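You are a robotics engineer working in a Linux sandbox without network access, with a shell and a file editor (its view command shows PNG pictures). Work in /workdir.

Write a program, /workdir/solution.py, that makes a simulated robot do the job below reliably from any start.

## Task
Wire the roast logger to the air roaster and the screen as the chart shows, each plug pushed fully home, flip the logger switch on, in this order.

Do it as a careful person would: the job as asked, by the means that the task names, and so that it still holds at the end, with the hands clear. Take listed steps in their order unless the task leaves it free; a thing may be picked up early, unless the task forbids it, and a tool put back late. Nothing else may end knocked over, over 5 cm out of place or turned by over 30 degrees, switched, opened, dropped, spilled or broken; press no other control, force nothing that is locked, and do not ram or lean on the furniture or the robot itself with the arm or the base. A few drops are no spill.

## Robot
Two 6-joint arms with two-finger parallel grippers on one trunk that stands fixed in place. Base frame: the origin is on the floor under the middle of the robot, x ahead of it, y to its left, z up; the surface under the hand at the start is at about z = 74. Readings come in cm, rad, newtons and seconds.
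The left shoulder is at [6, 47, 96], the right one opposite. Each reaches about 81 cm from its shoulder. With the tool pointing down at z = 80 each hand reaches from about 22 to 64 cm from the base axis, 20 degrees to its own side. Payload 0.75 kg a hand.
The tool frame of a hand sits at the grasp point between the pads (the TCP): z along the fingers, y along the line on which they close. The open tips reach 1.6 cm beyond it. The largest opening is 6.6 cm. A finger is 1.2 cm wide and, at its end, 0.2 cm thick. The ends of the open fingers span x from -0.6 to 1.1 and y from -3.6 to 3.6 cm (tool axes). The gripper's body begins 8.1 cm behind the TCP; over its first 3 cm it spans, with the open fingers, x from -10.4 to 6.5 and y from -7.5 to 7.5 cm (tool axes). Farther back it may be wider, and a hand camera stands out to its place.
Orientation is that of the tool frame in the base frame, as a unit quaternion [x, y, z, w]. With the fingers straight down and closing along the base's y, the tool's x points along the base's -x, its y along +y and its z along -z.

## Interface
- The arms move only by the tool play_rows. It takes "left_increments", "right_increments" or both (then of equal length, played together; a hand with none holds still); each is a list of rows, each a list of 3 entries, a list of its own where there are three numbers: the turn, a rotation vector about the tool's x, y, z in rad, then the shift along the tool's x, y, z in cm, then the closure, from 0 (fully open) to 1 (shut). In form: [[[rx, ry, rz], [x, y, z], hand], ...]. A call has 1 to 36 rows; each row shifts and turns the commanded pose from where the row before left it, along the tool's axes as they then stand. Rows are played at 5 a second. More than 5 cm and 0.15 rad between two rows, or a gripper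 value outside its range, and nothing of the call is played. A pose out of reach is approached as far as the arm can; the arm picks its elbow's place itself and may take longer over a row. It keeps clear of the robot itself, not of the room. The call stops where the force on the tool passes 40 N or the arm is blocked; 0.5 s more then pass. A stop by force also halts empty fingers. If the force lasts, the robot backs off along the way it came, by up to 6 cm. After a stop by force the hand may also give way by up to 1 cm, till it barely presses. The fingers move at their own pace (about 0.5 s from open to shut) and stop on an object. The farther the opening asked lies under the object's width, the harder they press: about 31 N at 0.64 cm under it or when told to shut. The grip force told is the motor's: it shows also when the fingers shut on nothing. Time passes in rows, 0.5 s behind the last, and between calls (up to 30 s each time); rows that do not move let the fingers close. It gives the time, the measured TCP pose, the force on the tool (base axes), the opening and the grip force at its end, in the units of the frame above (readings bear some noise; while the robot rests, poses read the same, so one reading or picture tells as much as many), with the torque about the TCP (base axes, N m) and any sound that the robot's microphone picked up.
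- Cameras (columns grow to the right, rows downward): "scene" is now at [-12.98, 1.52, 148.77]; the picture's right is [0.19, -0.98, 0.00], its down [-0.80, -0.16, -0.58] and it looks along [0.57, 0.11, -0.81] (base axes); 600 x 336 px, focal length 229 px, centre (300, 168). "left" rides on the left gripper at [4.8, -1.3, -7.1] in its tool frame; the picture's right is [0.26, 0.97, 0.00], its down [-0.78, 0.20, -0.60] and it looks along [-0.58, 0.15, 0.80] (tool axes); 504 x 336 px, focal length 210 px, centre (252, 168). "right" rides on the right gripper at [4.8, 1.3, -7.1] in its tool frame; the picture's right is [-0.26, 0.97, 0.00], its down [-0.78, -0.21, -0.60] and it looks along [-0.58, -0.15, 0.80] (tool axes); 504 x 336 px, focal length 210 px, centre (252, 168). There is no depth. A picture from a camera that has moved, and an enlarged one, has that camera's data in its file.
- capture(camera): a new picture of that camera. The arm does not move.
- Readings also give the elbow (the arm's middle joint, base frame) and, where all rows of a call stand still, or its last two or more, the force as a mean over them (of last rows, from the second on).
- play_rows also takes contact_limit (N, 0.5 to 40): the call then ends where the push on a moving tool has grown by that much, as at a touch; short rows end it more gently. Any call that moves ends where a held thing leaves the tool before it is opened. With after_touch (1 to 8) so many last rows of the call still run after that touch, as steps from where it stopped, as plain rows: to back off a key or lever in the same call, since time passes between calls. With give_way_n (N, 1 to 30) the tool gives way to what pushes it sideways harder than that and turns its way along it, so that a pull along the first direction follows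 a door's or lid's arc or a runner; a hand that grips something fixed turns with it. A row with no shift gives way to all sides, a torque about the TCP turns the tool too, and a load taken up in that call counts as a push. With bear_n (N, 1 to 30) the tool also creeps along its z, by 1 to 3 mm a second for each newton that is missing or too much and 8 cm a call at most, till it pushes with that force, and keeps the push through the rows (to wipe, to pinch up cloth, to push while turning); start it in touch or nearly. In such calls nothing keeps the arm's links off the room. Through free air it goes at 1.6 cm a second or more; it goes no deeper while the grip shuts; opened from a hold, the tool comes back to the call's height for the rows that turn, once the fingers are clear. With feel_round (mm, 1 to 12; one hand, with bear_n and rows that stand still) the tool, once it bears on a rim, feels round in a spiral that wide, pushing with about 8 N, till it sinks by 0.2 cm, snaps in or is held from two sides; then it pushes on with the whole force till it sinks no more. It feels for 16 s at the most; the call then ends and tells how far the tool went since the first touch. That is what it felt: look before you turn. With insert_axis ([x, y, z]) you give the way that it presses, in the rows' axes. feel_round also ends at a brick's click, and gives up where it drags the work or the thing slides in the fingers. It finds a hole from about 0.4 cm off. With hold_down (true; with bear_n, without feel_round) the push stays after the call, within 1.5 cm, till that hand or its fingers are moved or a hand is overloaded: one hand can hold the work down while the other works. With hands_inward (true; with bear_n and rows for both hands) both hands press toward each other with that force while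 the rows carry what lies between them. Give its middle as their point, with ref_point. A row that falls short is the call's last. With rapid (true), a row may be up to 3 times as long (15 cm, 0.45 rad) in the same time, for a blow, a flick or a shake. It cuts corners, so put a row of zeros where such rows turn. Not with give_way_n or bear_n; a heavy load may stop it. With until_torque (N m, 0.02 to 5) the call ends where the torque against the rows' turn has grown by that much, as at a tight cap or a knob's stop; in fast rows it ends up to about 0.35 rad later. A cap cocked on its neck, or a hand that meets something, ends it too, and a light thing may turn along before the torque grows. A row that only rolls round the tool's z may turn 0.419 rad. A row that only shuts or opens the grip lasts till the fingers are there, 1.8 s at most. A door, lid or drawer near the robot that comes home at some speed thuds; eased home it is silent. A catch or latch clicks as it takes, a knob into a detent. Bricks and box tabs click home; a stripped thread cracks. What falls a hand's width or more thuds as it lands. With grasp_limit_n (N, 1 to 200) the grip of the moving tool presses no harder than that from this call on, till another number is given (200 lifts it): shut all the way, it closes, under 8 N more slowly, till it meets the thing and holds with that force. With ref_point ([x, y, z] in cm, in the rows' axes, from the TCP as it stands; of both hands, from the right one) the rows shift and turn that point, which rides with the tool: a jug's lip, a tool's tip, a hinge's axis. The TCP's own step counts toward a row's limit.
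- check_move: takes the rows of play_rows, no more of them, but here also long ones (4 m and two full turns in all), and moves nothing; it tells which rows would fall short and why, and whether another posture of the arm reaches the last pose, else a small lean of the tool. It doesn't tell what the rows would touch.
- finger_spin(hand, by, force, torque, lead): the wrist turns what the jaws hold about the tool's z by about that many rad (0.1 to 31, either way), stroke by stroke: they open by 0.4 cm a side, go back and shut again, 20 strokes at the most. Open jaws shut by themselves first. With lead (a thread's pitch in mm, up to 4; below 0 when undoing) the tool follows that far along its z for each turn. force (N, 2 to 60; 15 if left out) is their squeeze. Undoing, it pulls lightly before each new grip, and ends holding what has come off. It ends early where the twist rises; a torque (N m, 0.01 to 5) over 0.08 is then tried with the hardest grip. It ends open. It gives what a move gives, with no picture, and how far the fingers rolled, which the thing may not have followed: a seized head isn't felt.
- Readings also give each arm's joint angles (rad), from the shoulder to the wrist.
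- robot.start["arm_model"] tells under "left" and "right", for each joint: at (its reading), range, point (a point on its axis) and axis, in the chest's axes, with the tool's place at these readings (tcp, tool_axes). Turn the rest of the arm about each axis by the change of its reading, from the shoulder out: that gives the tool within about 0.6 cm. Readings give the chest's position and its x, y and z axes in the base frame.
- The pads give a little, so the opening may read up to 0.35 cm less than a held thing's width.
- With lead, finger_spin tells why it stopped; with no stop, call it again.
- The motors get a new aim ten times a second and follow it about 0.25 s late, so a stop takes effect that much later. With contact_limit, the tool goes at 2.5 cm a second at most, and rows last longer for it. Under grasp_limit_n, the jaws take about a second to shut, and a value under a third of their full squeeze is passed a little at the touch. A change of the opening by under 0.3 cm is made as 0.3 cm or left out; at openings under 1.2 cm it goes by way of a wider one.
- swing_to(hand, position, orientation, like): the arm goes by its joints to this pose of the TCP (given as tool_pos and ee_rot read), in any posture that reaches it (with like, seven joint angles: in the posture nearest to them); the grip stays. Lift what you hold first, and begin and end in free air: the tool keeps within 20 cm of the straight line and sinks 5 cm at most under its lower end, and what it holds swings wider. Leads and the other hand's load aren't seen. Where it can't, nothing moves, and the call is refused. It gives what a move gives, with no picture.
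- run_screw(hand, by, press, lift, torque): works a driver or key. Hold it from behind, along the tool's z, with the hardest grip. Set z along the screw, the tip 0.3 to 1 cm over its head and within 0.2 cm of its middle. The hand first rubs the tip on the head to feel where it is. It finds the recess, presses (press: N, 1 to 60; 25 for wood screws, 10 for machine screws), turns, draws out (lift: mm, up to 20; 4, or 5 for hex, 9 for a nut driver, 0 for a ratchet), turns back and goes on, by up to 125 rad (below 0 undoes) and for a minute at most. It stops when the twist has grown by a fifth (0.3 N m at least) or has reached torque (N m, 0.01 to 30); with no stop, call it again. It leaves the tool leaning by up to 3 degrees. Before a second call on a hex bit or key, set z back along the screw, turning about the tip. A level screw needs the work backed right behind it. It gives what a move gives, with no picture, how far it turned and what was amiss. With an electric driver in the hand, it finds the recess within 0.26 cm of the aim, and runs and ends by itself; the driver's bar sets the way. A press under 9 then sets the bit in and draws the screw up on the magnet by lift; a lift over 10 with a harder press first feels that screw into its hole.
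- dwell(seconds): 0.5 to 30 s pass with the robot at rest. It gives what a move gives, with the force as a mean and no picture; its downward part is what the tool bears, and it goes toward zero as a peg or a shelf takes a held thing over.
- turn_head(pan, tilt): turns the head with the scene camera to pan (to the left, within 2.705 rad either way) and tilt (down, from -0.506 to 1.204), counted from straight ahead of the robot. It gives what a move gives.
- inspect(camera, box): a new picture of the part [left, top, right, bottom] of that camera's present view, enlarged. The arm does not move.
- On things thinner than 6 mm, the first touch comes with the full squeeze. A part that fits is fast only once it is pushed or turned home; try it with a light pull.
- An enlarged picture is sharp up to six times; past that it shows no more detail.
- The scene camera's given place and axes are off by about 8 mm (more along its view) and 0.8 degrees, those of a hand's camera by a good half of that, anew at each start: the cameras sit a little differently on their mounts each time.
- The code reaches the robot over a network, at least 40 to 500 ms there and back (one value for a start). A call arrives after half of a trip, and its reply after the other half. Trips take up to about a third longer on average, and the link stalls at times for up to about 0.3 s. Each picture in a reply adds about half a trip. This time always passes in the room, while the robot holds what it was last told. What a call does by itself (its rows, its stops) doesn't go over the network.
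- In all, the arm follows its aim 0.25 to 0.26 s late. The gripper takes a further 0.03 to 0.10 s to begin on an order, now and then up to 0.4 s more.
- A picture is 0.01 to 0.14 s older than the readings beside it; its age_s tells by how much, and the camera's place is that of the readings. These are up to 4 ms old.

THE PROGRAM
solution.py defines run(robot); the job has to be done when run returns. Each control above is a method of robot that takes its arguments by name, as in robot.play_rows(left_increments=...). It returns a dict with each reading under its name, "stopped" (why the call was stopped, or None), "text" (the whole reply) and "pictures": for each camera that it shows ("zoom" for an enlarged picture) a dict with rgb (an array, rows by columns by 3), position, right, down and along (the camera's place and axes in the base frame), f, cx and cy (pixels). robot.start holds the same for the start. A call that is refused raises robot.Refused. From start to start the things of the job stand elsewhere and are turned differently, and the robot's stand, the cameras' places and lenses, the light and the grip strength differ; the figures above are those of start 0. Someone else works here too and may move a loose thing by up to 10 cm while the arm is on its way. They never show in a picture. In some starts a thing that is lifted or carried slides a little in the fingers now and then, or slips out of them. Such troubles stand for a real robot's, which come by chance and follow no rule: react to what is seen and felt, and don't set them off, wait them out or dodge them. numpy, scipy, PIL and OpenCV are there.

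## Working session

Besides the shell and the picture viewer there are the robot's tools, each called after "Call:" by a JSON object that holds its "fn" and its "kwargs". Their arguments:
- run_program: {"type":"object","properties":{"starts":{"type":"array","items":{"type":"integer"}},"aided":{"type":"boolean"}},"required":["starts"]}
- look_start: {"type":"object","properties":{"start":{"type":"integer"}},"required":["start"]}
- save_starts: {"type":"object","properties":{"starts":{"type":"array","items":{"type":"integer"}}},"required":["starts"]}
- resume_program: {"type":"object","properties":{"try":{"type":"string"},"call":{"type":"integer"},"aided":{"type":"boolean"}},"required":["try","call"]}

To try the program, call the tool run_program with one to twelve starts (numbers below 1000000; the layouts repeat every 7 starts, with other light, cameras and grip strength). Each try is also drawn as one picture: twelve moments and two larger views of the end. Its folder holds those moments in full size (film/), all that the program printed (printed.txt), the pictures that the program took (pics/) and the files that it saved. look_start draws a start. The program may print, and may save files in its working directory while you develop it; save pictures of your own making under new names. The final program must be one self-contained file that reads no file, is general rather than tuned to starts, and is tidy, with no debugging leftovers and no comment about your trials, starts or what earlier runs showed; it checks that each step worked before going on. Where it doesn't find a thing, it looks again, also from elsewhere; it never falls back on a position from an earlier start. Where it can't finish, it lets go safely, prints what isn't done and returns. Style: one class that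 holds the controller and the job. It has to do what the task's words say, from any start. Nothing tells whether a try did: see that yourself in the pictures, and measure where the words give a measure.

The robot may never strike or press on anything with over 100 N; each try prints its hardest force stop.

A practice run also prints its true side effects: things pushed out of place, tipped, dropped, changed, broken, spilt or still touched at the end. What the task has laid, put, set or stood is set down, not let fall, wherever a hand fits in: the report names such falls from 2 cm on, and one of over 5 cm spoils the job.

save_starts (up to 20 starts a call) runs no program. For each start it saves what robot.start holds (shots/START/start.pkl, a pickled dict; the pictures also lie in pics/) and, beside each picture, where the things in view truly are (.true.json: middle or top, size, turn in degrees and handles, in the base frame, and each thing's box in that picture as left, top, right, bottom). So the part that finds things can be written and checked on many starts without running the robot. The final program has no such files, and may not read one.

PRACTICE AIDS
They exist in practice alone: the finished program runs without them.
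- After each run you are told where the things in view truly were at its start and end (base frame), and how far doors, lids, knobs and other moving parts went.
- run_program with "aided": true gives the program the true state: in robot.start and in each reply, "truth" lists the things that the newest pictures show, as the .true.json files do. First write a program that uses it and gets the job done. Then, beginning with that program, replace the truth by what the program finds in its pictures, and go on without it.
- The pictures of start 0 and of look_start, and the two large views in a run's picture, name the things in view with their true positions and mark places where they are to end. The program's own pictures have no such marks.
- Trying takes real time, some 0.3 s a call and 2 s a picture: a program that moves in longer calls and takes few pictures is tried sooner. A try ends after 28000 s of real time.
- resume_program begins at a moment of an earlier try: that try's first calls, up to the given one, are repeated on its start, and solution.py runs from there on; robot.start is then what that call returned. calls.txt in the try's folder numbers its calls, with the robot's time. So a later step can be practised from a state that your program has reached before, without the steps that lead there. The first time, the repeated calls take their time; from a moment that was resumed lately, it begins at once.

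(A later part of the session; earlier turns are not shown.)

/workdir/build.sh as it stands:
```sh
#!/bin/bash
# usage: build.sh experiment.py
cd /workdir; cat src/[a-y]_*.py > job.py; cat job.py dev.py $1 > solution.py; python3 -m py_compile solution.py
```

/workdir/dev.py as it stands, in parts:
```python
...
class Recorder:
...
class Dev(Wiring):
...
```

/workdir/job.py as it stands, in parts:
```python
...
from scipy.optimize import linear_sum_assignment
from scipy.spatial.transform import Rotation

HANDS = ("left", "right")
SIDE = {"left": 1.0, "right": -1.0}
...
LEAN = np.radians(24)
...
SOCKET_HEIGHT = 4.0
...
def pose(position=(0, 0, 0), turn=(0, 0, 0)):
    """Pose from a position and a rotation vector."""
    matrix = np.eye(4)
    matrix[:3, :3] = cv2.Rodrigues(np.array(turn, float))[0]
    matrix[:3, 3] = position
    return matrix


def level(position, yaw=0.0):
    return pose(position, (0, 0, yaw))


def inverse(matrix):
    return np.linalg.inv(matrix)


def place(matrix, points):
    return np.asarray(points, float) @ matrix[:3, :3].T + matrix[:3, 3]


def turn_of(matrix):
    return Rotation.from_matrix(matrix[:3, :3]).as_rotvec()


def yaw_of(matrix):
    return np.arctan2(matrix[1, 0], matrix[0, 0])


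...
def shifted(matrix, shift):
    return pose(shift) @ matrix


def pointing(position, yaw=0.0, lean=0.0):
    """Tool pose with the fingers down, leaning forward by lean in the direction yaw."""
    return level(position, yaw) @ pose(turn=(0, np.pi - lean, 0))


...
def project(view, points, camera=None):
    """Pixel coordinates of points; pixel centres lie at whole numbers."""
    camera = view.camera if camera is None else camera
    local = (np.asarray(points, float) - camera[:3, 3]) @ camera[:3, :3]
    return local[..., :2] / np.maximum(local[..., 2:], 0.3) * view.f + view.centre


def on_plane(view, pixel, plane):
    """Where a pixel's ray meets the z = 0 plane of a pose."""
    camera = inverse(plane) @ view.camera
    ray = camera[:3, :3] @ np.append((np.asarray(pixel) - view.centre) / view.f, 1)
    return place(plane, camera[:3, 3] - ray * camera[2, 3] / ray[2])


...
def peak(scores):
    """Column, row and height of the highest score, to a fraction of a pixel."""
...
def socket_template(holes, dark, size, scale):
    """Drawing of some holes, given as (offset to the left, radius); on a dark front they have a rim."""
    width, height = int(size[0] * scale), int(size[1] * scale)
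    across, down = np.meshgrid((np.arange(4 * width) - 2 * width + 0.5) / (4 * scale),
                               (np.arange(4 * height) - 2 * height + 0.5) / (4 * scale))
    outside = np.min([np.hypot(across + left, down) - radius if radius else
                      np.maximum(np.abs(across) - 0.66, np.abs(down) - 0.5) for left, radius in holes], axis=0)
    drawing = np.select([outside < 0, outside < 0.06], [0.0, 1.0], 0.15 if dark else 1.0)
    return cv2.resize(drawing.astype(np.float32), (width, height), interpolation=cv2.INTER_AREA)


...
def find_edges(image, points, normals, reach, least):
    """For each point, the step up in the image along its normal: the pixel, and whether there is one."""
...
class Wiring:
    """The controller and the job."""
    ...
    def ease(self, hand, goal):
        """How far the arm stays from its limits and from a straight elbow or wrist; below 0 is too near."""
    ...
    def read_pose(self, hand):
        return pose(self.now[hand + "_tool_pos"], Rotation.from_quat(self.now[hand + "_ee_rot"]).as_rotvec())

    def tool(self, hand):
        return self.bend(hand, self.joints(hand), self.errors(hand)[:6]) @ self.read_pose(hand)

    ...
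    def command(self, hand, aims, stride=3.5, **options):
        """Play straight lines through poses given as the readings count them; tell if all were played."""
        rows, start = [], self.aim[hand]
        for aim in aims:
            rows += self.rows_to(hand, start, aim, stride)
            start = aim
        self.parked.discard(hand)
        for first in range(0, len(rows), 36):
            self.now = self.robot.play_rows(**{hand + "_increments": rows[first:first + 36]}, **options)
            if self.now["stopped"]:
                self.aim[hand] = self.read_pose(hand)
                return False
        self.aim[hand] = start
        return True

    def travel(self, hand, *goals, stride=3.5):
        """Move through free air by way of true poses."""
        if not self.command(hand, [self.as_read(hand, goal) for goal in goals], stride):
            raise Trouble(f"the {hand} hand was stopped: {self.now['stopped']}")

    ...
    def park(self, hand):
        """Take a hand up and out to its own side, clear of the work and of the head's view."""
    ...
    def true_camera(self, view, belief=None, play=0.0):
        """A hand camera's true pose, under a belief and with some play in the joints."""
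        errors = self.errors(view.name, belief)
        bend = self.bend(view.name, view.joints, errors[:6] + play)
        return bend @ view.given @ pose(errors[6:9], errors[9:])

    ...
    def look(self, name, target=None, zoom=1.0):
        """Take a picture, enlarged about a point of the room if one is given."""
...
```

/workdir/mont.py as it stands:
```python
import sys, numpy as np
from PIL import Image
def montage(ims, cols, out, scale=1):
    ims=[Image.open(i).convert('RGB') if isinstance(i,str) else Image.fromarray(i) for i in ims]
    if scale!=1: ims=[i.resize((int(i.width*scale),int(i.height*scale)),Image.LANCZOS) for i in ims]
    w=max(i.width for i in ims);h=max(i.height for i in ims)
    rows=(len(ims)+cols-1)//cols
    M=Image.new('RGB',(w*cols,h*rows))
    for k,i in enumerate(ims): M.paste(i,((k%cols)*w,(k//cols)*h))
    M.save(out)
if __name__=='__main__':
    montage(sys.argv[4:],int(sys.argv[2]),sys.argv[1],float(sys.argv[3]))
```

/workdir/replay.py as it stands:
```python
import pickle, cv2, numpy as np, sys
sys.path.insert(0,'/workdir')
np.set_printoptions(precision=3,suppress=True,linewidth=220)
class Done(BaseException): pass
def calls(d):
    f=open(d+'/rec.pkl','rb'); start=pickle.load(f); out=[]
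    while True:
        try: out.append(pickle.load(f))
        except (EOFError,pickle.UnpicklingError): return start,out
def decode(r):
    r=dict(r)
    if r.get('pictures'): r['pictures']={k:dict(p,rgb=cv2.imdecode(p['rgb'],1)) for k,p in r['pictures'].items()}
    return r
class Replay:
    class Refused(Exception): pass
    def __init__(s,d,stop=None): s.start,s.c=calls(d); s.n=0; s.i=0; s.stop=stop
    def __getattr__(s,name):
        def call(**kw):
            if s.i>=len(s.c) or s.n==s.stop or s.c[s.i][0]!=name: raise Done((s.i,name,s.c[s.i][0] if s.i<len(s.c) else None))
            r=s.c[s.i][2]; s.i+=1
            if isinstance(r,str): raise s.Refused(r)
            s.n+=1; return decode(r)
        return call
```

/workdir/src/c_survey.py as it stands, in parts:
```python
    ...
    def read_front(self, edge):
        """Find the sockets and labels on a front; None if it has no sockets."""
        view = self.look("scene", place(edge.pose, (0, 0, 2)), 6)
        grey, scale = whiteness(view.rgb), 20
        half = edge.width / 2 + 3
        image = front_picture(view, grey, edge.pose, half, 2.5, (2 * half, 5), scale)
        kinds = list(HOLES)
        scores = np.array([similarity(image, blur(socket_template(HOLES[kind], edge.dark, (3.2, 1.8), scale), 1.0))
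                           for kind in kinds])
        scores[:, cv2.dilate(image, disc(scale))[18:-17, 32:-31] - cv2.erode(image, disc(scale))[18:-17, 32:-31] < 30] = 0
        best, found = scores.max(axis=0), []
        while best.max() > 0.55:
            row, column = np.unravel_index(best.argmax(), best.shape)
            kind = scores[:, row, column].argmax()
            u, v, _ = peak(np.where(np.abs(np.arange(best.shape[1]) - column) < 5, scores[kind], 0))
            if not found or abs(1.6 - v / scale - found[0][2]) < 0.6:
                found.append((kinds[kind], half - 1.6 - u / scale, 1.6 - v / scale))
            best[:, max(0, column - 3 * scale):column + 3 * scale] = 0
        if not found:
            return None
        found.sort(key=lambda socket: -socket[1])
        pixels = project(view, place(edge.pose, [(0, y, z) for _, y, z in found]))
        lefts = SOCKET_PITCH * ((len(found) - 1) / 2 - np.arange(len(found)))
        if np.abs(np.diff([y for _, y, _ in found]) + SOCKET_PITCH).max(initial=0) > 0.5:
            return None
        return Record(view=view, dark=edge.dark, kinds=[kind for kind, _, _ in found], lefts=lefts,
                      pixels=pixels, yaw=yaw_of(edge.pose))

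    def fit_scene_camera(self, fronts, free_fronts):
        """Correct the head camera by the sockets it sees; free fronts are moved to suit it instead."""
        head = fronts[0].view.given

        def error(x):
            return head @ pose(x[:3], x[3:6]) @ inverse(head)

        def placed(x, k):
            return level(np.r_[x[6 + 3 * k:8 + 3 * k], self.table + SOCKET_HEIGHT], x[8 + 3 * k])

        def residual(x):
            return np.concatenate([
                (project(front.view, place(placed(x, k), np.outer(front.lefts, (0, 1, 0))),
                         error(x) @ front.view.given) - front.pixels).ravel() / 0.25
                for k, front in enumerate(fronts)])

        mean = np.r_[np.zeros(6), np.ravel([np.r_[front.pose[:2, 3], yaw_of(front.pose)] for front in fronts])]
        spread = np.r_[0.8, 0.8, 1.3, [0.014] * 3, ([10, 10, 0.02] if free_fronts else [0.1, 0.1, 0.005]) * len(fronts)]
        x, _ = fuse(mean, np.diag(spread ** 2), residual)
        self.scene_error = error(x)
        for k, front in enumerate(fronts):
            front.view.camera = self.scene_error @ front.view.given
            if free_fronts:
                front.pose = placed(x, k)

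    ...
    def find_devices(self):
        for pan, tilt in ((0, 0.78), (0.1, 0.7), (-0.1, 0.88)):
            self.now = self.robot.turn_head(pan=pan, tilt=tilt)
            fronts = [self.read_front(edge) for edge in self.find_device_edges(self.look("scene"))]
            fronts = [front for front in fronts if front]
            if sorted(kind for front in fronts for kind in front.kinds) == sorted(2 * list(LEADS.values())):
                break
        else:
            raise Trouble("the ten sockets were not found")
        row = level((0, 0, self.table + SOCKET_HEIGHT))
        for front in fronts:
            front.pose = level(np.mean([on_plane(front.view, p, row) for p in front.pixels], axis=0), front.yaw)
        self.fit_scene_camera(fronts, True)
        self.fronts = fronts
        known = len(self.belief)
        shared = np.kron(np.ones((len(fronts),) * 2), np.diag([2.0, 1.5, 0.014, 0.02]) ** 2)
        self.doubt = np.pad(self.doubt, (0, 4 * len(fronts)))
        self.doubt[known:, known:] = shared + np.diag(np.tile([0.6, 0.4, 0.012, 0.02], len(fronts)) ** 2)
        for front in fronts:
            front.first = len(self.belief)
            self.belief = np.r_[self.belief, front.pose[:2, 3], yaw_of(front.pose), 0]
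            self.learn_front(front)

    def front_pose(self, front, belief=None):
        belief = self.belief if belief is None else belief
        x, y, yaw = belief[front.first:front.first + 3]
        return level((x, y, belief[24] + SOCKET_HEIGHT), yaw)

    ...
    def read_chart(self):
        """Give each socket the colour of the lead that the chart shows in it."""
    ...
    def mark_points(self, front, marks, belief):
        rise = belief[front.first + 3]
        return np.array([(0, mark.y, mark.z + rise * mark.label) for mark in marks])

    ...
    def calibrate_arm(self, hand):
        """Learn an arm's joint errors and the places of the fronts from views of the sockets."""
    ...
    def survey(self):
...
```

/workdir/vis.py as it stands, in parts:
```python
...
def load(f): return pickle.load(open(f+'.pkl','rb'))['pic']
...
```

```bash
cd /workdir && for d in runs/010_start*; do echo $d; cat $d/log.txt; done
```

```text
runs/010_start0
[15 8s] chart 
[19 13s] mount hand=left good=54 errors=[ 0.     0.     0.     0.     0.     0.     0.061  0.038  0.15   0.003 -0.002 -0.009]
[21 15s] register good=17 surprise=4.168 play=[ 0.01  -0.013  0.001  0.043 -0.025  0.016]
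[23 17s] register good=6 surprise=5.773 play=[-0.135 -0.373 -0.248 -0.414 -0.112 -0.047]
[25 19s] register good=10 surprise=1.353 play=[-0.187  0.145  0.107 -0.094  0.329 -0.012]
[27 21s] register good=12 surprise=1.16 play=[-0.44  -0.129  0.143 -0.013  0.312  0.179]
[29 23s] register good=4 surprise=0.271 play=[ 0.004 -0.218 -0.123 -0.027 -0.055  0.002]
[31 25s] register good=6 surprise=1.132 play=[-0.052  0.306  0.126  0.035  0.126  0.006]
[33 27s] register good=1 surprise=304.813 play=[-1.836 -7.956 -5.035 -6.809 -4.518 -0.713]
[38 35s] mount hand=right good=54 errors=[ 0.     0.     0.     0.     0.     0.     0.639 -0.101  0.475  0.001  0.009  0.003]
[40 38s] register good=9 surprise=7.875 play=[ 0.024  0.025 -0.033 -0.056  0.03  -0.02 ]
[42 40s] register good=6 surprise=1.294 play=[-0.084 -0.22  -0.196 -0.307 -0.238 -0.059]
[44 42s] register good=6 surprise=1.575 play=[ 0.493  0.028 -0.028  0.384 -0.233  0.04 ]
[46 44s] register good=6 surprise=2.841 play=[-0.277 -0.082 -0.115 -0.653  0.355 -0.272]
[48 46s] register good=3 surprise=1.694 play=[-0.    -0.077 -0.084 -0.162 -0.036 -0.044]
runs/010_start16
[9 6s] chart 
[13 16s] mount hand=left good=54 errors=[ 0.     0.     0.     0.     0.     0.    -0.386 -0.076 -0.605  0.002 -0.007 -0.008]
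[15 19s] register good=15 surprise=0.401 play=[-0.002 -0.001 -0.008  0.001 -0.014  0.008]
[17 22s] register good=6 surprise=3.186 play=[ 0.047 -0.089 -0.166 -0.303 -0.223 -0.123]
[19 25s] register good=10 surprise=1.358 play=[-0.127  0.22   0.188  0.041  0.324  0.07 ]
[21 28s] register good=13 surprise=3.141 play=[-0.682  0.05   0.399 -0.252  0.763  0.157]
[23 31s] register good=3 surprise=0.109 play=[ 0.002  0.075  0.051 -0.011  0.046 -0.005]
[25 33s] register good=6 surprise=2.177 play=[ 0.05   0.52   0.302 -0.143  0.383 -0.247]
[27 36s] register good=6 surprise=0.824 play=[ 0.518 -0.028 -0.079  0.208 -0.319 -0.147]
[32 46s] mount hand=right good=54 errors=[ 0.     0.     0.     0.     0.     0.    -0.249 -0.34  -0.575  0.002  0.004  0.004]
[34 49s] register good=8 surprise=1.302 play=[-0.008  0.012 -0.016 -0.004  0.005  0.029]
[36 52s] register good=7 surprise=0.558 play=[ 0.083 -0.103 -0.112  0.11  -0.225  0.117]
[38 55s] register good=6 surprise=0.377 play=[ 0.093 -0.015  0.042 -0.152  0.154 -0.137]
[40 58s] register good=6 surprise=0.425 play=[-0.13   0.182  0.174  0.002  0.302  0.081]
[42 61s] register good=3 surprise=0.348 play=[ 0.003  0.118  0.073 -0.058  0.041 -0.015]
[44 64s] register good=3 surprise=0.284 play=[-0.08  -0.195 -0.142 -0.15   0.066 -0.009]
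[46 67s] register good=3 surprise=0.617 play=[-0.194  0.295  0.323 -0.088  0.422  0.011]
```

```bash
cd /workdir && cat > t1.py <<'E'
import replay, job, numpy as np, cv2, sys
from mont import montage
ims=[]
class W(job.Wiring):
    def register(s,view,front,*a,**k):
        pre=job.project(view,job.place(s.front_pose(front),s.mark_points(front,front.marks,s.belief)))
        ok=super().register(view,front,*a,**k)
        im=view.rgb.copy()
        for p in pre: cv2.circle(im,tuple(np.round(p).astype(int)),2,(255,0,255),-1)
        for p in getattr(view,'px',[]): cv2.circle(im,tuple(np.round(p).astype(int)),3,(0,255,0),1)
        cv2.putText(im,'%d %s %s'%(s.robot.n,ok,k),(5,20),0,0.6,(255,0,0),2)
        ims.append(im); return ok
    def note(s,tag,**kw):
        if tag=='register': kw['view'].px=kw['pixels']
r=replay.Replay(sys.argv[1])
w=W(r)
try: w.survey()
except BaseException as e: print(repr(e))
print(w.belief, np.sqrt(np.diag(w.doubt)))
montage(ims,4,'v/a.png',0.75)
E
time python3 t1.py runs/010_start0
```

```text
[  0.009   0.001   0.003   0.014  -0.055   0.032   0.032   0.06    0.154   0.006   0.001  -0.008   0.013   0.014  -0.015  -0.082   0.022  -0.019   0.698  -0.106   0.488   0.001   0.003   0.002  74.144  54.725  25.749
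  -0.016  -0.051  53.953 -31.347   0.007  -0.035  54.354  -4.298  -0.011  -0.059] [0.003 0.004 0.006 0.003 0.004 0.006 0.035 0.029 0.013 0.003 0.003 0.001 0.003 0.005 0.008 0.005 0.005 0.009 0.037 0.032 0.015 0.004 0.004 0.001 0.162 0.153 0.145 0.005 0.008 0.273 0.127 0.014 0.02  0.161 0.147 0.005
 0.009]
real	0m4.920s
user	0m5.014s
sys	0m0.091s
```

View /workdir/v/a.png

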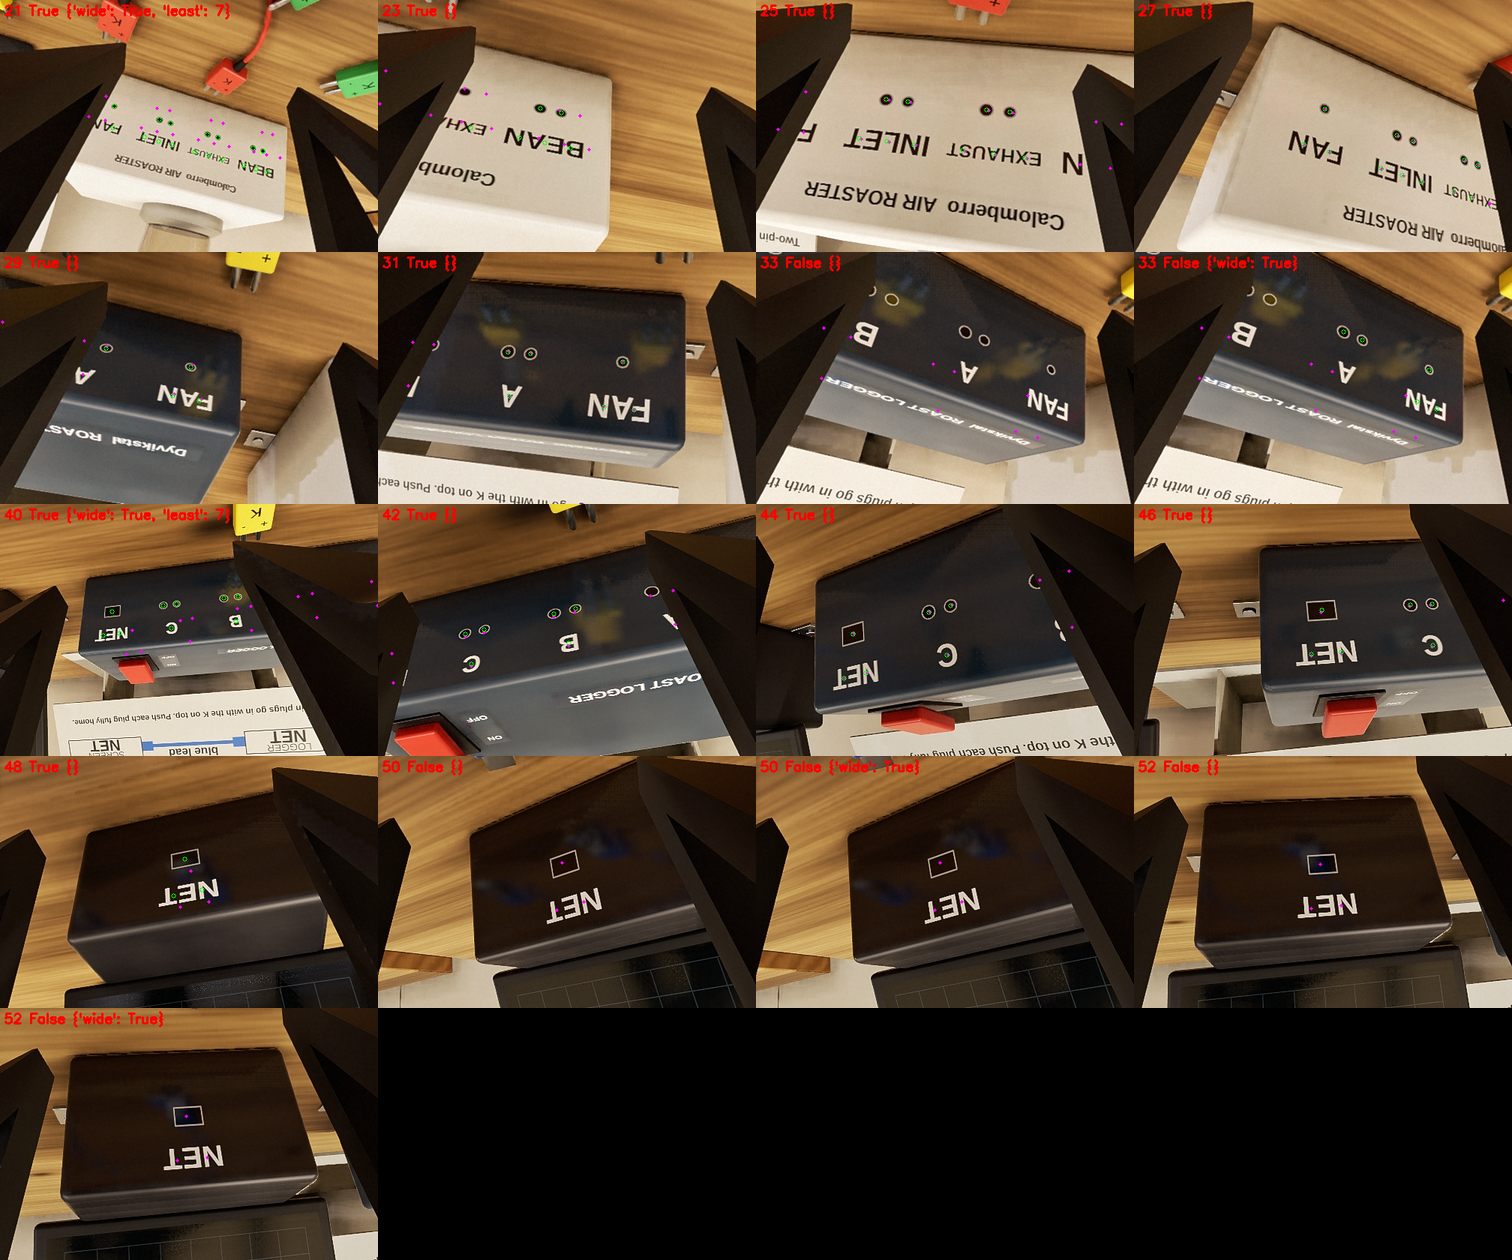

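```bash
cd /workdir && cat > t1.py <<'E'
import replay, job, numpy as np, cv2, sys
from mont import montage
st,c=replay.calls('runs/010_start0')
for i in (29,31):
    print(c[i][2]['text'][:420]); print(len(c[i][1]['left_increments']))
    print({k:v for k,v in c[i+1][2]['pictures']['zoom'].items() if k!='rgb'}, c[i+1][1])
print(c[31][2]['truth'] if 'truth' in c[31][2] else None)
print(c[32][2].get('truth'))
ims=[]
sim=job.similarity
class W(job.Wiring):
    def match_marks(s,view,front,guess,reach):
        if s.robot.n in (50,52) and reach==0.25:
            def f(a,t):
                r=sim(a,t); print(s.robot.n,job.peak(r),r.max(),r.shape)
                for q in (a,t): ims.append(cv2.resize(np.dstack([(q-q.min())/np.ptp(q)*255]*3).astype(np.uint8),None,fx=2,fy=2))
                return r
            job.similarity=f
        o=super().match_marks(view,front,guess,reach); job.similarity=sim; return o
w=W(replay.Replay('runs/010_start0'))
try: w.survey()
except BaseException as e: print(repr(e))
montage(ims,6,'v/a.png',1)
E
time python3 t1.py
```

```text
time_s: 25.1
left_tool_pos: [46.77, 6.83, 79.58]
left_ee_rot: [0.16, 0.961, -0.003, 0.226]
left_force: [7.8, -8.7, -4.5]
left_torque: [0.09, 0.05, 0.02]
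left_width: 6.59
left_gripper_force: 0.0
left_joint angles: [0.876, 0.759, 0.0, 1.381, -0.456, 0.696, 0.853]
left_elbow: [22.02, 27.81, 113.72]
right_tool_pos: [27.87, -43.88, 103.88]
right_ee_rot: [-0.001, 1.0, 0.005, -0.003]
right_force: [0.8, 1.1, 0.8]
right_torqu
4
{'position': array([39.28,  7.58, 83.74]), 'right': array([ 0.086,  0.995, -0.048]), 'down': array([0.46 , 0.003, 0.888]), 'along': array([ 0.884, -0.099, -0.457]), 'f': 459.8, 'cx': 295.8, 'cy': 86.9, 'age_s': 0.13} {'camera': 'left', 'box': [117, 129, 347, 281]}
time_s: 27.3
left_tool_pos: [46.61, 0.43, 81.62]
left_ee_rot: [-0.129, 0.969, 0.066, 0.2]
left_force: [-7.5, 12.3, 1.2]
left_torque: [0.05, -0.06, -0.08]
left_width: 6.59
left_gripper_force: 0.1
left_joint angles: [0.986, 1.218, 0.0, 0.386, -0.421, 1.487, 1.276]
left_elbow: [22.7, 21.79, 100.8]
right_tool_pos: [27.87, -43.88, 103.88]
right_ee_rot: [-0.001, 1.0, 0.005, -0.003]
right_force: [2.5, 2.3, 0.3]
right_torque
6
{'position': array([40.1 , -3.24, 85.6 ]), 'right': array([-0.501,  0.865, -0.023]), 'down': array([0.412, 0.262, 0.873]), 'along': array([ 0.761,  0.427, -0.488]), 'f': 459.8, 'cx': 313.4, 'cy': 126.4, 'age_s': 0.125} {'camera': 'left', 'box': [109, 111, 339, 263]}
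[{'name': 'green lead', 'centre': [28.8, 42.0, 74.3], 'corners': [[41.7, 39.3, 74.6], [23.7, 49.6, 74.2], [19.4, 44.9, 74.2], [36.0, 31.0, 74.6]], 'top_z': 74.6}, {'name': 'green plug', 'centre': [43.9, 37.7, 74.6], 'size': [2.5, 1.3, 5.9], 'yaw': -124.0, 'tilt': 90, 'foot_top_z': [74.0, 75.3]}, {'name': 'green plug', 'centre': [38.3, 29.5, 74.6], 'size': [2.5, 1.3, 5.9], 'yaw': -124.0, 'tilt': 90, 'foot_top_z': [74.0, 75.3]}, {'name': 'yellow lead', 'centre': [33.4, 1.8, 74.3], 'corners': [[46.0, -2.1, 74.6], [45.1, 7.9, 74.6], [24.8, 4.9, 74.2], [25.9, -3.0, 74.2]], 'top_z': 74.6}, {'name': 'yellow plug', 'centre': [47.8, 8.1, 74.6], 'size': [2.5, 1.3, 5.9], 'yaw': -85.0, 'tilt': 90, 'foot_top_z': [74.0, 75.3]}, {'name': 'yellow plug', 'centre': [48.7, -1.9, 74.6], 'size': [2.5, 1.3, 5.9], 'yaw': -85.0, 'tilt': 90, 'foot_top_z': [74.0, 75.3]}, {'name': 'red lead', 'centre': [33.2, 22.8, 74.3], 'corners': [[43.8, 19.1, 74.6], [46.3, 28.7, 74.6], [24.0, 23.8, 74.2], [25.4, 17.3, 74.2]], 'top_z': 74.6}, {'name': 'red plug', 'centre': [49.0, 28.0, 74.6], 'size': [2.5, 1.3, 5.9], 'yaw': -105.0, 'tilt': 90, 'foot_top_z': [74.0, 75.3]}, {'name': 'red plug', 'centre': [46.4, 18.4, 74.6], 'size': [2.5, 1.3, 5.9], 'yaw': -105.0, 'tilt': 90, 'foot_top_z': [74.0, 75.3]}, {'name': 'black lead', 'centre': [30.0, -14.2, 74.3], 'corners': [[39.9, -14.9, 74.7], [35.5, -6.0, 74.7], [23.5, -13.5, 74.2], [27.1, -19.8, 74.2]], 'top_z': 74.7}, {'name': 'black plug', 'centre': [37.9, -4.8, 74.7], 'size': [1.4, 1.4, 5.6], 'yaw': -64.0, 'tilt': 90, 'foot_top_z': [74.0, 75.4]}, {'name': 'black plug', 'centre': [42.2, -13.8, 74.7], 'size': [1.4, 1.4, 5.6], 'yaw': -64.0, 'tilt': 90, 'foot_top_z': [74.0, 75.4]}, {'name': 'blue lead', 'centre': [34.3, -31.0, 74.3], 'corners': [[44.9, -29.2, 74.7],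 [29.8, -25.9, 74.2], [27.0, -32.2, 74.2], [41.8, -38.7, 74.7]], 'top_z': 74.7}, {'name': 'blue plug', 'centre': [47.3, -29.9, 74.7], 'size': [1.6, 1.4, 5.3], 'yaw': -108.0, 'tilt': 90, 'foot_top_z': [74.0, 75.4]}, {'name': 'blue plug', 'centre': [44.1, -39.5, 74.7], 'size': [1.6, 1.4, 5.3], 'yaw': -108.0, 'tilt': 90, 'foot_top_z': [74.0, 75.4]}, {'name': 'logger switch', 'centre': [58.0, -12.3, 82.6], 'handles': [[59.2, -12.3, 83.2]], 'moves': 'turns', 'axis': [0.0, -1.0, 0.0], 'pivot': [58.0, -12.3, 82.3], 'now': 8.0, 'shut_open': [8.0, -8.0]}]
[{'name': 'green lead', 'centre': [28.8, 42.0, 74.3], 'corners': [[41.7, 39.3, 74.6], [23.7, 49.6, 74.2], [19.4, 44.9, 74.2], [36.0, 31.0, 74.6]], 'top_z': 74.6}, {'name': 'green plug', 'centre': [43.9, 37.7, 74.6], 'size': [2.5, 1.3, 5.9], 'yaw': -124.0, 'tilt': 90, 'foot_top_z': [74.0, 75.3]}, {'name': 'green plug', 'centre': [38.3, 29.5, 74.6], 'size': [2.5, 1.3, 5.9], 'yaw': -124.0, 'tilt': 90, 'foot_top_z': [74.0, 75.3]}, {'name': 'yellow lead', 'centre': [33.4, 1.8, 74.3], 'corners': [[46.0, -2.1, 74.6], [45.1, 7.9, 74.6], [24.8, 4.9, 74.2], [25.9, -3.0, 74.2]], 'top_z': 74.6}, {'name': 'yellow plug', 'centre': [47.8, 8.1, 74.6], 'size': [2.5, 1.3, 5.9], 'yaw': -85.0, 'tilt': 90, 'foot_top_z': [74.0, 75.3]}, {'name': 'yellow plug', 'centre': [48.7, -1.9, 74.6], 'size': [2.5, 1.3, 5.9], 'yaw': -85.0, 'tilt': 90, 'foot_top_z': [74.0, 75.3]}, {'name': 'red lead', 'centre': [33.2, 22.8, 74.3], 'corners': [[43.8, 19.1, 74.6], [46.3, 28.7, 74.6], [24.0, 23.8, 74.2], [25.4, 17.3, 74.2]], 'top_z': 74.6}, {'name': 'red plug', 'centre': [49.0, 28.0, 74.6], 'size': [2.5, 1.3, 5.9], 'yaw': -105.0, 'tilt': 90, 'foot_top_z': [74.0, 75.3]}, {'name': 'red plug', 'centre': [46.4, 18.4, 74.6], 'size': [2.5, 1.3, 5.9], 'yaw': -105.0, 'tilt':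 90, 'foot_top_z': [74.0, 75.3]}, {'name': 'black lead', 'centre': [30.0, -14.2, 74.3], 'corners': [[39.9, -14.9, 74.7], [35.5, -6.0, 74.7], [23.5, -13.5, 74.2], [27.1, -19.8, 74.2]], 'top_z': 74.7}, {'name': 'black plug', 'centre': [37.9, -4.8, 74.7], 'size': [1.4, 1.4, 5.6], 'yaw': -64.0, 'tilt': 90, 'foot_top_z': [74.0, 75.4]}, {'name': 'black plug', 'centre': [42.2, -13.8, 74.7], 'size': [1.4, 1.4, 5.6], 'yaw': -64.0, 'tilt': 90, 'foot_top_z': [74.0, 75.4]}, {'name': 'blue lead', 'centre': [34.3, -31.0, 74.3], 'corners': [[44.9, -29.2, 74.7], [29.8, -25.9, 74.2], [27.0, -32.2, 74.2], [41.8, -38.7, 74.7]], 'top_z': 74.7}, {'name': 'blue plug', 'centre': [47.3, -29.9, 74.7], 'size': [1.6, 1.4, 5.3], 'yaw': -108.0, 'tilt': 90, 'foot_top_z': [74.0, 75.4]}, {'name': 'blue plug', 'centre': [44.1, -39.5, 74.7], 'size': [1.6, 1.4, 5.3], 'yaw': -108.0, 'tilt': 90, 'foot_top_z': [74.0, 75.4]}, {'name': 'logger switch', 'centre': [58.0, -12.3, 82.6], 'handles': [[59.2, -12.3, 83.2]], 'moves': 'turns', 'axis': [0.0, -1.0, 0.0], 'pivot': [58.0, -12.3, 82.3], 'now': 8.0, 'shut_open': [8.0, -8.0]}]
50 (np.float64(9.395152360200882), np.float64(5.964734818786383), np.float32(0.56185)) 0.56185 (21, 21)
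50 (np.float64(10.458203852176666), np.float64(10.271367251873016), np.float32(0.94410896)) 0.94410896 (21, 21)
50 (np.float64(9.32045766711235), np.float64(10.481807261705399), np.float32(0.93240285)) 0.93240285 (21, 21)
52 (np.float64(7.600915104150772), np.float64(7.5494674146175385), np.float32(0.5909938)) 0.5909938 (21, 21)
52 (np.float64(10.683063358068466), np.float64(10.168065011501312), np.float32(0.9509733)) 0.9509733 (21, 21)
52 (np.float64(9.2347422093153), np.float64(10.440949589014053), np.float32(0.9316337)) 0.9316337 (21, 21)
real	0m4.290s
user	0m4.289s
sys	0m0.096s
```

View /workdir/v/a.png

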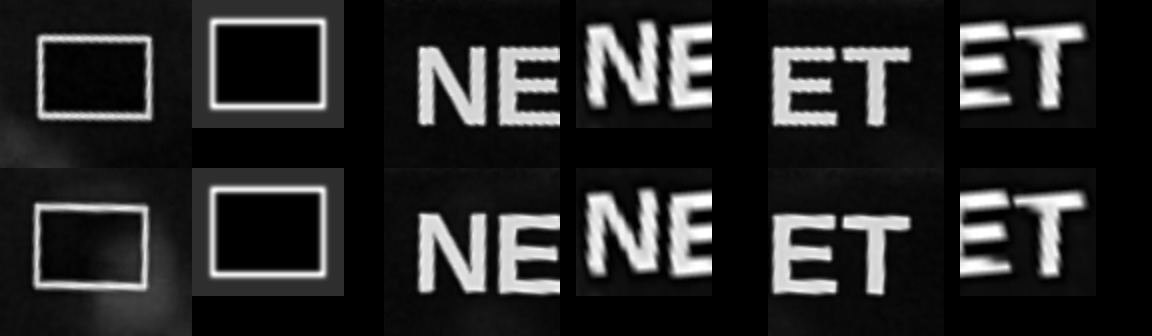

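```bash
cd /workdir && cat > t1.py <<'E'
import replay, job, numpy as np, cv2, sys
from job import *
from scipy.optimize import least_squares
class W(job.Wiring):
    def note(s,tag,**kw):
        if tag=='register':
            v=kw['view']; d=inverse(s.read_pose(v.name)@s.mount[v.name])@v.given
            print(s.robot.n,'moved',d[:3,3],turn_of(d), v.joints)
    def match_marks(s,view,front,guess,reach):
        m,p=super().match_marks(view,front,guess,reach)
        if s.robot.n==33 and len(m)>3:
            P=place(s.front_pose(front),s.mark_points(front,m,s.belief))
            def res(x): return np.r_[(project(view,P,s.true_camera(view,None,x))-p).ravel(), x/0.1]
            r=least_squares(res,np.zeros(6)); print(len(m),r.x,np.abs(r.fun).max())
            c0=s.true_camera(view); c1=s.true_camera(view,None,r.x); print(c1[:3,3]-c0[:3,3], turn_of(c1@inverse(c0)))
        return m,p
w=W(replay.Replay('runs/010_start0'))
try: w.survey()
except BaseException as e: print(repr(e))
E
time python3 t1.py; sed -n 28,36p runs/010_start0/calls.txt | cut -c1-200
```

```text
21 moved [ 0.03  -0.071  0.072] [-0.004  0.001  0.002] [ 0.688  0.187  2.182 -0.553  0.499  1.154]
23 moved [-0.035 -0.013 -0.019] [ 0.001  0.001 -0.001] [ 0.333  0.328  1.89  -0.138  0.766  0.384]
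25 moved [ 0.005 -0.03   0.002] [-0.002 -0.002 -0.   ] [ 0.457  0.377  2.068 -0.361  0.257  0.45 ]
27 moved [-0.061 -0.05  -0.041] [-0.002  0.005 -0.   ] [ 0.777  0.588  1.602 -0.527  0.852  1.363]
29 moved [-0.068 -0.039 -0.044] [ 0.002  0.002 -0.001] [ 0.822  0.833  0.972 -0.169  1.26   0.834]
31 moved [ 0.047 -0.008  0.02 ] [-0.003 -0.004  0.002] [ 0.876  0.759  1.381 -0.456  0.696  0.853]
8 [-0.    -0.025 -0.009  0.004 -0.022  0.009] 0.28232401801687956
[ 0.355 -0.624  1.882] [-0.051 -0.028 -0.   ]
7 [ 0.001 -0.022 -0.013 -0.    -0.021  0.012] 0.243432300075483
[ 0.34  -0.665  1.821] [-0.05  -0.032  0.001]
5 [ 0.002 -0.019 -0.017 -0.003 -0.019  0.013] 0.20834123590560694
[ 0.328 -0.696  1.785] [-0.049 -0.034  0.002]
33 moved [ 0.019 -0.402  0.152] [-0.     0.01   0.003] [ 0.986  1.218  0.386 -0.421  1.487  1.276]
40 moved [ 0.052 -0.008  0.134] [-0.003  0.001 -0.001] [ 0.934  0.59   1.508 -0.447  0.843  1.201]
42 moved [0.037 0.02  0.022] [-0.     0.    -0.001] [ 0.845  0.885  0.869 -0.089  1.236  0.935]
44 moved [ 0.042 -0.03   0.082] [-0.003  0.    -0.002] [ 0.923  0.845  1.206 -0.48   1.     1.548]
46 moved [-0.043 -0.012 -0.022] [0.002 0.003 0.001] [ 0.716  0.527  1.749 -0.286  0.503  0.747]
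48 moved [-0.078 -0.029 -0.072] [ 0.007 -0.004 -0.003] [ 0.382  0.37   1.826 -0.012  0.752  0.468]
28 23.3 s play_rows
29 23.4 s inspect
30 25.1 s play_rows
31 25.2 s inspect
32 27.3 s play_rows
33 27.5 s inspect
34 31.9 s play_rows
35 33.8 s play_rows
36 33.9 s inspect
real	0m4.081s
user	0m4.139s
sys	0m0.073s
```

```bash
cd /workdir && python3 - <<'E'
s=open('src/a_head.py').read()
s=s.replace("np.maximum(np.abs(across) - 0.66, np.abs(down) - 0.5)","np.maximum(np.abs(across) - 0.64, np.abs(down) - 0.475)")
open('src/a_head.py','w').write(s)
s=open('src/b_arm.py').read()
s=s.replace('''            start = aim
        self.parked.discard(hand)
''','''            start = aim
        rows += [[[0, 0, 0], [0, 0, 0], self.closure[hand]]] * 3
        self.parked.discard(hand)
''')
open('src/b_arm.py','w').write(s)
s=open('src/c_survey.py').read()
s=s.replace('''        return Record(view=view, dark=edge.dark, kinds=[kind for kind, _, _ in found], lefts=lefts,
                      pixels=pixels, yaw=yaw_of(edge.pose))
''','''        return Record(view=view, dark=edge.dark, kinds=[kind for kind, _, _ in found], lefts=lefts,
                      pixels=pixels, foot=self.trace_foot(view, edge))

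    def trace_foot(self, view, edge):
        """Two pixels, left and right, on the line where a front meets the wood."""
        line = [(0, y, -SOCKET_HEIGHT) for y in np.linspace(0.33, -0.33, 25) * edge.width]
        warmth = view.rgb[..., 0].astype(np.float32) - view.rgb[..., 2]
        pixels, _ = find_edges(warmth, project(view, place(edge.pose, line)), np.tile([0.0, 1.0], (25, 1)), 14, 0)
        slope, offset = theilslopes(pixels[:, 1], pixels[:, 0], method="joint")[:2]
        return np.array([(u, slope * u + offset) for u in pixels[[0, -1], 0]])
''')
s=s.replace('''            return np.concatenate([
                (project(front.view, place(placed(x, k), np.outer(front.lefts, (0, 1, 0))),
                         error(x) @ front.view.given) - front.pixels).ravel() / 0.25
                for k, front in enumerate(fronts)])
''','''            misses = []
            for k, front in enumerate(fronts):
                front.view.camera = error(x) @ front.view.given
                sockets = project(front.view, place(placed(x, k), np.outer(front.lefts, (0, 1, 0))))
                left, right = (place(inverse(placed(x, k)), on_plane(front.view, pixel, level((0, 0, self.table))))
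                               for pixel in front.foot)
                misses += [(sockets - front.pixels).ravel() / 0.25, [(left[0] - right[0]) / 0.07]]
            return np.concatenate(misses)
''')
s=s.replace('''[10, 10, 0.02] if free_fronts''','''[10, 10, 0.5] if free_fronts''')
s=s.replace('''level(np.mean([on_plane(front.view, p, row) for p in front.pixels], axis=0), front.yaw)''','''level(np.mean([on_plane(front.view, pixel, row) for pixel in front.pixels], axis=0))''')
s=s.replace("np.tile([0.6, 0.4, 0.012, 0.02], len(fronts))","np.tile([0.6, 0.4, 0.008, 0.02], len(fronts))")
open('src/c_survey.py','w').write(s)
s=open('src/a_head.py').read()
s=s.replace("from scipy.spatial.transform import Rotation\n","from scipy.spatial.transform import Rotation\nfrom scipy.stats import theilslopes\n")
open('src/a_head.py','w').write(s)
E
./build.sh x_survey.py; cat > t1.py <<'E'
import replay, job, numpy as np, cv2, sys
from job import *
from mont import montage
ims=[]
for d in ['runs/010_start0','runs/010_start16','runs/009_start17']:
    w=Wiring(replay.Replay(d))
    for h in HANDS: w.park(h)
    w.find_devices()
    print([np.r_[f.pose[:2,3],yaw_of(f.pose)] for f in w.fronts])
    for f in w.fronts:
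        im=f.view.rgb.copy()
        for p in f.foot: cv2.circle(im,tuple(np.round(p).astype(int)),2,(255,0,255),-1)
        ims.append(im[120:300])
    try: w.read_chart(); [w.calibrate_arm(h) for h in HANDS]
    except BaseException as e: print(repr(e))
    print(w.belief[24:])
montage(ims,3,'v/a.png',0.8)
E
python3 t1.py
```

```text
[array([51.957, 27.015,  0.011]), array([ 52.616, -29.982,   0.012]), array([52.303, -2.986,  0.011])]
[ 74.131  54.747  25.808  -0.014  -0.051  54.16  -31.288  -0.009  -0.051  54.417  -4.243  -0.009  -0.058]
[array([55.168, 26.535, -0.006]), array([ 54.822, -30.468,  -0.007]), array([54.987, -3.467, -0.006])]
[ 74.076  54.523  26.239  -0.011  -0.027  54.103 -30.777  -0.01   -0.016  54.243  -3.776  -0.007  -0.027]
[array([53.859, 25.763, -0.013]), array([ 53.157, -31.233,   0.013]), array([53.495, -4.232, -0.011])]
Done((9, 'play_rows', 'inspect'))
[ 74.     53.859  25.763  -0.013   0.     53.157 -31.233   0.013   0.     53.495  -4.232  -0.011   0.   ]
```

View /workdir/v/a.png

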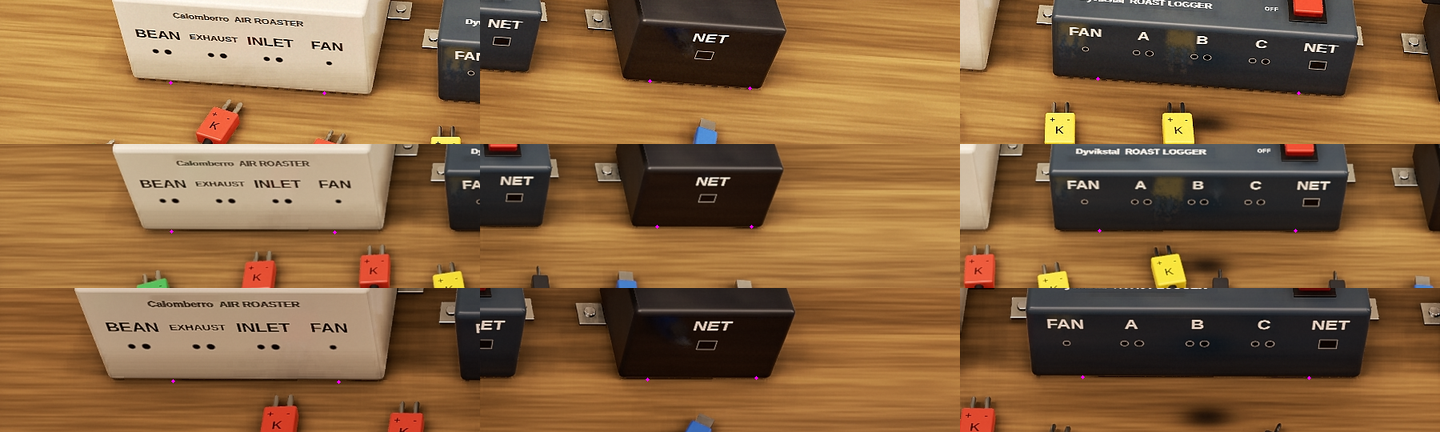

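```bash
cd /workdir && python3 - <<'E'
s=open('src/c_survey.py').read()
s=s.replace('''            misses = []
''','''            misses = [np.diff(x[8::3]) / 0.005]
''')
open('src/c_survey.py','w').write(s)
E
cat > x_plugs.py <<'E'
def run(robot):
    w = Dev(Recorder(robot))
    views = []
    try:
        w.survey()
        for y in (38, 19, 0, -19, -38):
            views.append(('tile', None, w.look('scene', (42, y, 74), 4)))
        views.append(('tile', None, w.look('scene')))
        plugs = [t for t in robot.start['truth'] if t['name'].endswith('plug')]
        for hand in HANDS:
            done = set()
            for t in plugs:
                c = np.array(t['centre']); yaw = np.radians(t['yaw'] + 90)
                if (c[1] > 5) != (hand == 'left'): continue
                P = level(c, yaw)
                st = [((-1, 0, 0), 0, LEAN, 7), ((-1, 0, 0), 0, LEAN, 3.2)]
                if t['name'] not in done:
                    st += [((0, 0, 0), 0.9, 0.3, 3.5), ((0, 0, 0), -0.9, 0.3, 3.5), ((2.5, 0, 0), 0, -0.3, 3.5)]
                done.add(t['name'])
                for p, dy, lean, back in st:
                    g = P @ pointing(p, dy, lean) @ pose((0, 0, -back))
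                    if w.ease(hand, g) < -0.05 or g[0, 3] > 49: continue
                    here = w.tool(hand)
                    if np.linalg.norm(here[:2, 3] - g[:2, 3]) > 6: w.travel(hand, shifted(g, (-2, 0, 4)), g)
                    else: w.travel(hand, g)
                    views.append(('hand', t, w.look(hand, c, 2.6 if back < 5 else 2)))
            w.park(hand)
    except Exception: print(traceback.format_exc()[-500:])
    pickle.dump(([(a, b, vars(v)) for a, b, v in views], w.belief), open('views.pkl', 'wb'))
E
./build.sh x_plugs.py
```

```text
(no output)
```

Call:
{"fn": "run_program", "kwargs": {"starts": [16,0], "aided": true}}

```text
start 16: the program ran to its end; ended at 226 s after 119 calls; force stops 0; side effects: none; picture: runs/011_start16/film.png
truly, at the start (base frame, cm): green lead middle [30.2, 33.6, 74.3]; green plug middle [42.4, 43.5, 74.6], turned -70.0 degrees; green plug middle [45.9, 34.1, 74.6], turned -70.0 degrees; yellow lead middle [33.3, 1.0, 74.3]; yellow plug middle [46.9, 8.9, 74.6], turned -78.0 degrees; yellow plug middle [48.9, -0.9, 74.6], turned -78.0 degrees; red lead middle [33.7, 19.4, 74.3]; red plug middle [48.1, 25.5, 74.6], turned -86.0 degrees; red plug middle [48.9, 15.6, 74.6], turned -86.0 degrees; black lead middle [35.2, -10.2, 74.3]; black plug middle [46.4, -5.4, 74.7], turned -91.0 degrees; black plug middle [46.2, -15.4, 74.7], turned -91.0 degrees; blue lead middle [33.3, -26.5, 74.3]; blue plug middle [45.7, -22.7, 74.7], turned -95.0 degrees; blue plug middle [44.8, -32.6, 74.7], turned -95.0 degrees; logger switch middle [58.0, -12.3, 82.6], turned to 8.0 degrees (shut 8.0, open -8.0)
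truly, at the end (base frame, cm): green lead middle [30.2, 33.6, 74.3]; green plug middle [42.4, 43.5, 74.6], turned -70.0 degrees; green plug middle [45.9, 34.1, 74.6], turned -70.0 degrees; yellow lead middle [33.3, 1.0, 74.3]; yellow plug middle [46.9, 8.9, 74.6], turned -78.0 degrees; yellow plug middle [48.9, -1.0, 74.6], turned -79.0 degrees; red lead middle [33.7, 19.4, 74.3]; red plug middle [48.1, 25.5, 74.6], turned -86.0 degrees; red plug middle [48.9, 15.6, 74.6], turned -86.0 degrees; black lead middle [35.2, -10.2, 74.3]; black plug middle [46.4, -5.4, 74.7], turned -91.0 degrees; black plug middle [46.2, -15.4, 74.7], turned -91.0 degrees; blue lead middle [33.3, -26.5, 74.3]; blue plug middle [45.7, -22.7, 74.7], turned -95.0 degrees; blue plug middle [44.8, -32.6, 74.7], turned -95.0 degrees; logger switch middle [58.0, -12.3, 82.6], turned to 8.0 degrees (shut 8.0, open -8.0)
truly, parts that move: logger switch turns from 8 (shut) to -8 (open) degrees: 8 at the start, 8 to 8 on the way, 8 at the end

start 0: the program ran to its end; ended at 169 s after 117 calls; force stops 0; side effects: none; picture: runs/011_start0/film.png
truly, at the start (base frame, cm): green lead middle [28.8, 42.0, 74.3]; green plug middle [43.9, 37.7, 74.6], turned -124.0 degrees; green plug middle [38.3, 29.5, 74.6], turned -124.0 degrees; yellow lead middle [33.4, 1.8, 74.3]; yellow plug middle [47.8, 8.1, 74.6], turned -85.0 degrees; yellow plug middle [48.7, -1.9, 74.6], turned -85.0 degrees; red lead middle [33.2, 22.8, 74.3]; red plug middle [49.0, 28.0, 74.6], turned -105.0 degrees; red plug middle [46.4, 18.4, 74.6], turned -105.0 degrees; black lead middle [30.0, -14.2, 74.3]; black plug middle [37.9, -4.8, 74.7], turned -64.0 degrees; black plug middle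 [42.2, -13.8, 74.7], turned -64.0 degrees; blue lead middle [34.3, -31.0, 74.3]; blue plug middle [47.3, -29.9, 74.7], turned -108.0 degrees; blue plug middle [44.1, -39.5, 74.7], turned -108.0 degrees; logger switch middle [58.0, -12.3, 82.6], turned to 8.0 degrees (shut 8.0, open -8.0)
truly, at the end (base frame, cm): green lead middle [28.8, 42.0, 74.3]; green plug middle [43.9, 37.7, 74.6], turned -124.0 degrees; green plug middle [38.3, 29.5, 74.6], turned -124.0 degrees; yellow lead middle [33.4, 1.8, 74.3]; yellow plug middle [47.8, 8.1, 74.6], turned -85.0 degrees; yellow plug middle [48.7, -1.9, 74.6], turned -85.0 degrees; red lead middle [33.2, 22.8, 74.3]; red plug middle [49.0, 28.0, 74.6], turned -105.0 degrees; red plug middle [46.4, 18.4, 74.6], turned -105.0 degrees; black lead middle [30.0, -14.2, 74.3]; black plug middle [37.9, -4.8, 74.7], turned -64.0 degrees; black plug middle [42.2, -13.8, 74.7], turned -64.0 degrees; blue lead middle [34.3, -31.0, 74.3]; blue plug middle [47.3, -29.9, 74.7], turned -108.0 degrees; blue plug middle [44.1, -39.5, 74.7], turned -108.0 degrees; logger switch middle [58.0, -12.3, 82.6], turned to 8.0 degrees (shut 8.0, open -8.0)
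truly, parts that move: logger switch turns from 8 (shut) to -8 (open) degrees: 8 at the start, 8 to 8 on the way, 8 at the end
```

```bash
cd /workdir && cat > t1.py <<'E'
import pickle, numpy as np, cv2
from mont import montage
vs,b=pickle.load(open('runs/011_start16/views.pkl','rb'))
ims=[]
for i,(a,t,v) in enumerate(vs):
    if a=='hand':
        im=v['rgb'].copy(); cv2.putText(im,str(i),(5,25),0,0.8,(255,0,255),2); ims.append(im)
print(len(ims))
montage(ims,6,'v/a.png',0.62)
E
python3 t1.py; grep -c register runs/011_start*/log.txt; grep register runs/011_start0/log.txt | cut -c1-50
```

```text
32
runs/011_start0/log.txt:14
runs/011_start16/log.txt:14
[15 15s] register good=17 surprise=4.176 play=[ 0.
[17 18s] register good=7 surprise=6.384 play=[-0.0
[19 20s] register good=10 surprise=2.531 play=[0.1
[21 23s] register good=12 surprise=1.646 play=[ 0.
[23 26s] register good=4 surprise=0.259 play=[-0.0
[25 28s] register good=6 surprise=1.09 play=[ 0.07
[27 31s] register good=6 surprise=2.81 play=[0.097
[34 43s] register good=9 surprise=8.967 play=[ 0.0
[36 46s] register good=7 surprise=1.937 play=[ 0.0
[38 48s] register good=6 surprise=0.494 play=[ 0.1
[40 51s] register good=6 surprise=1.619 play=[-0.4
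[42 54s] register good=3 surprise=1.77 play=[-0.00
[44 56s] register good=3 surprise=1.01 play=[-0.09
[46 59s] register good=3 surprise=0.53 play=[-0.10
```

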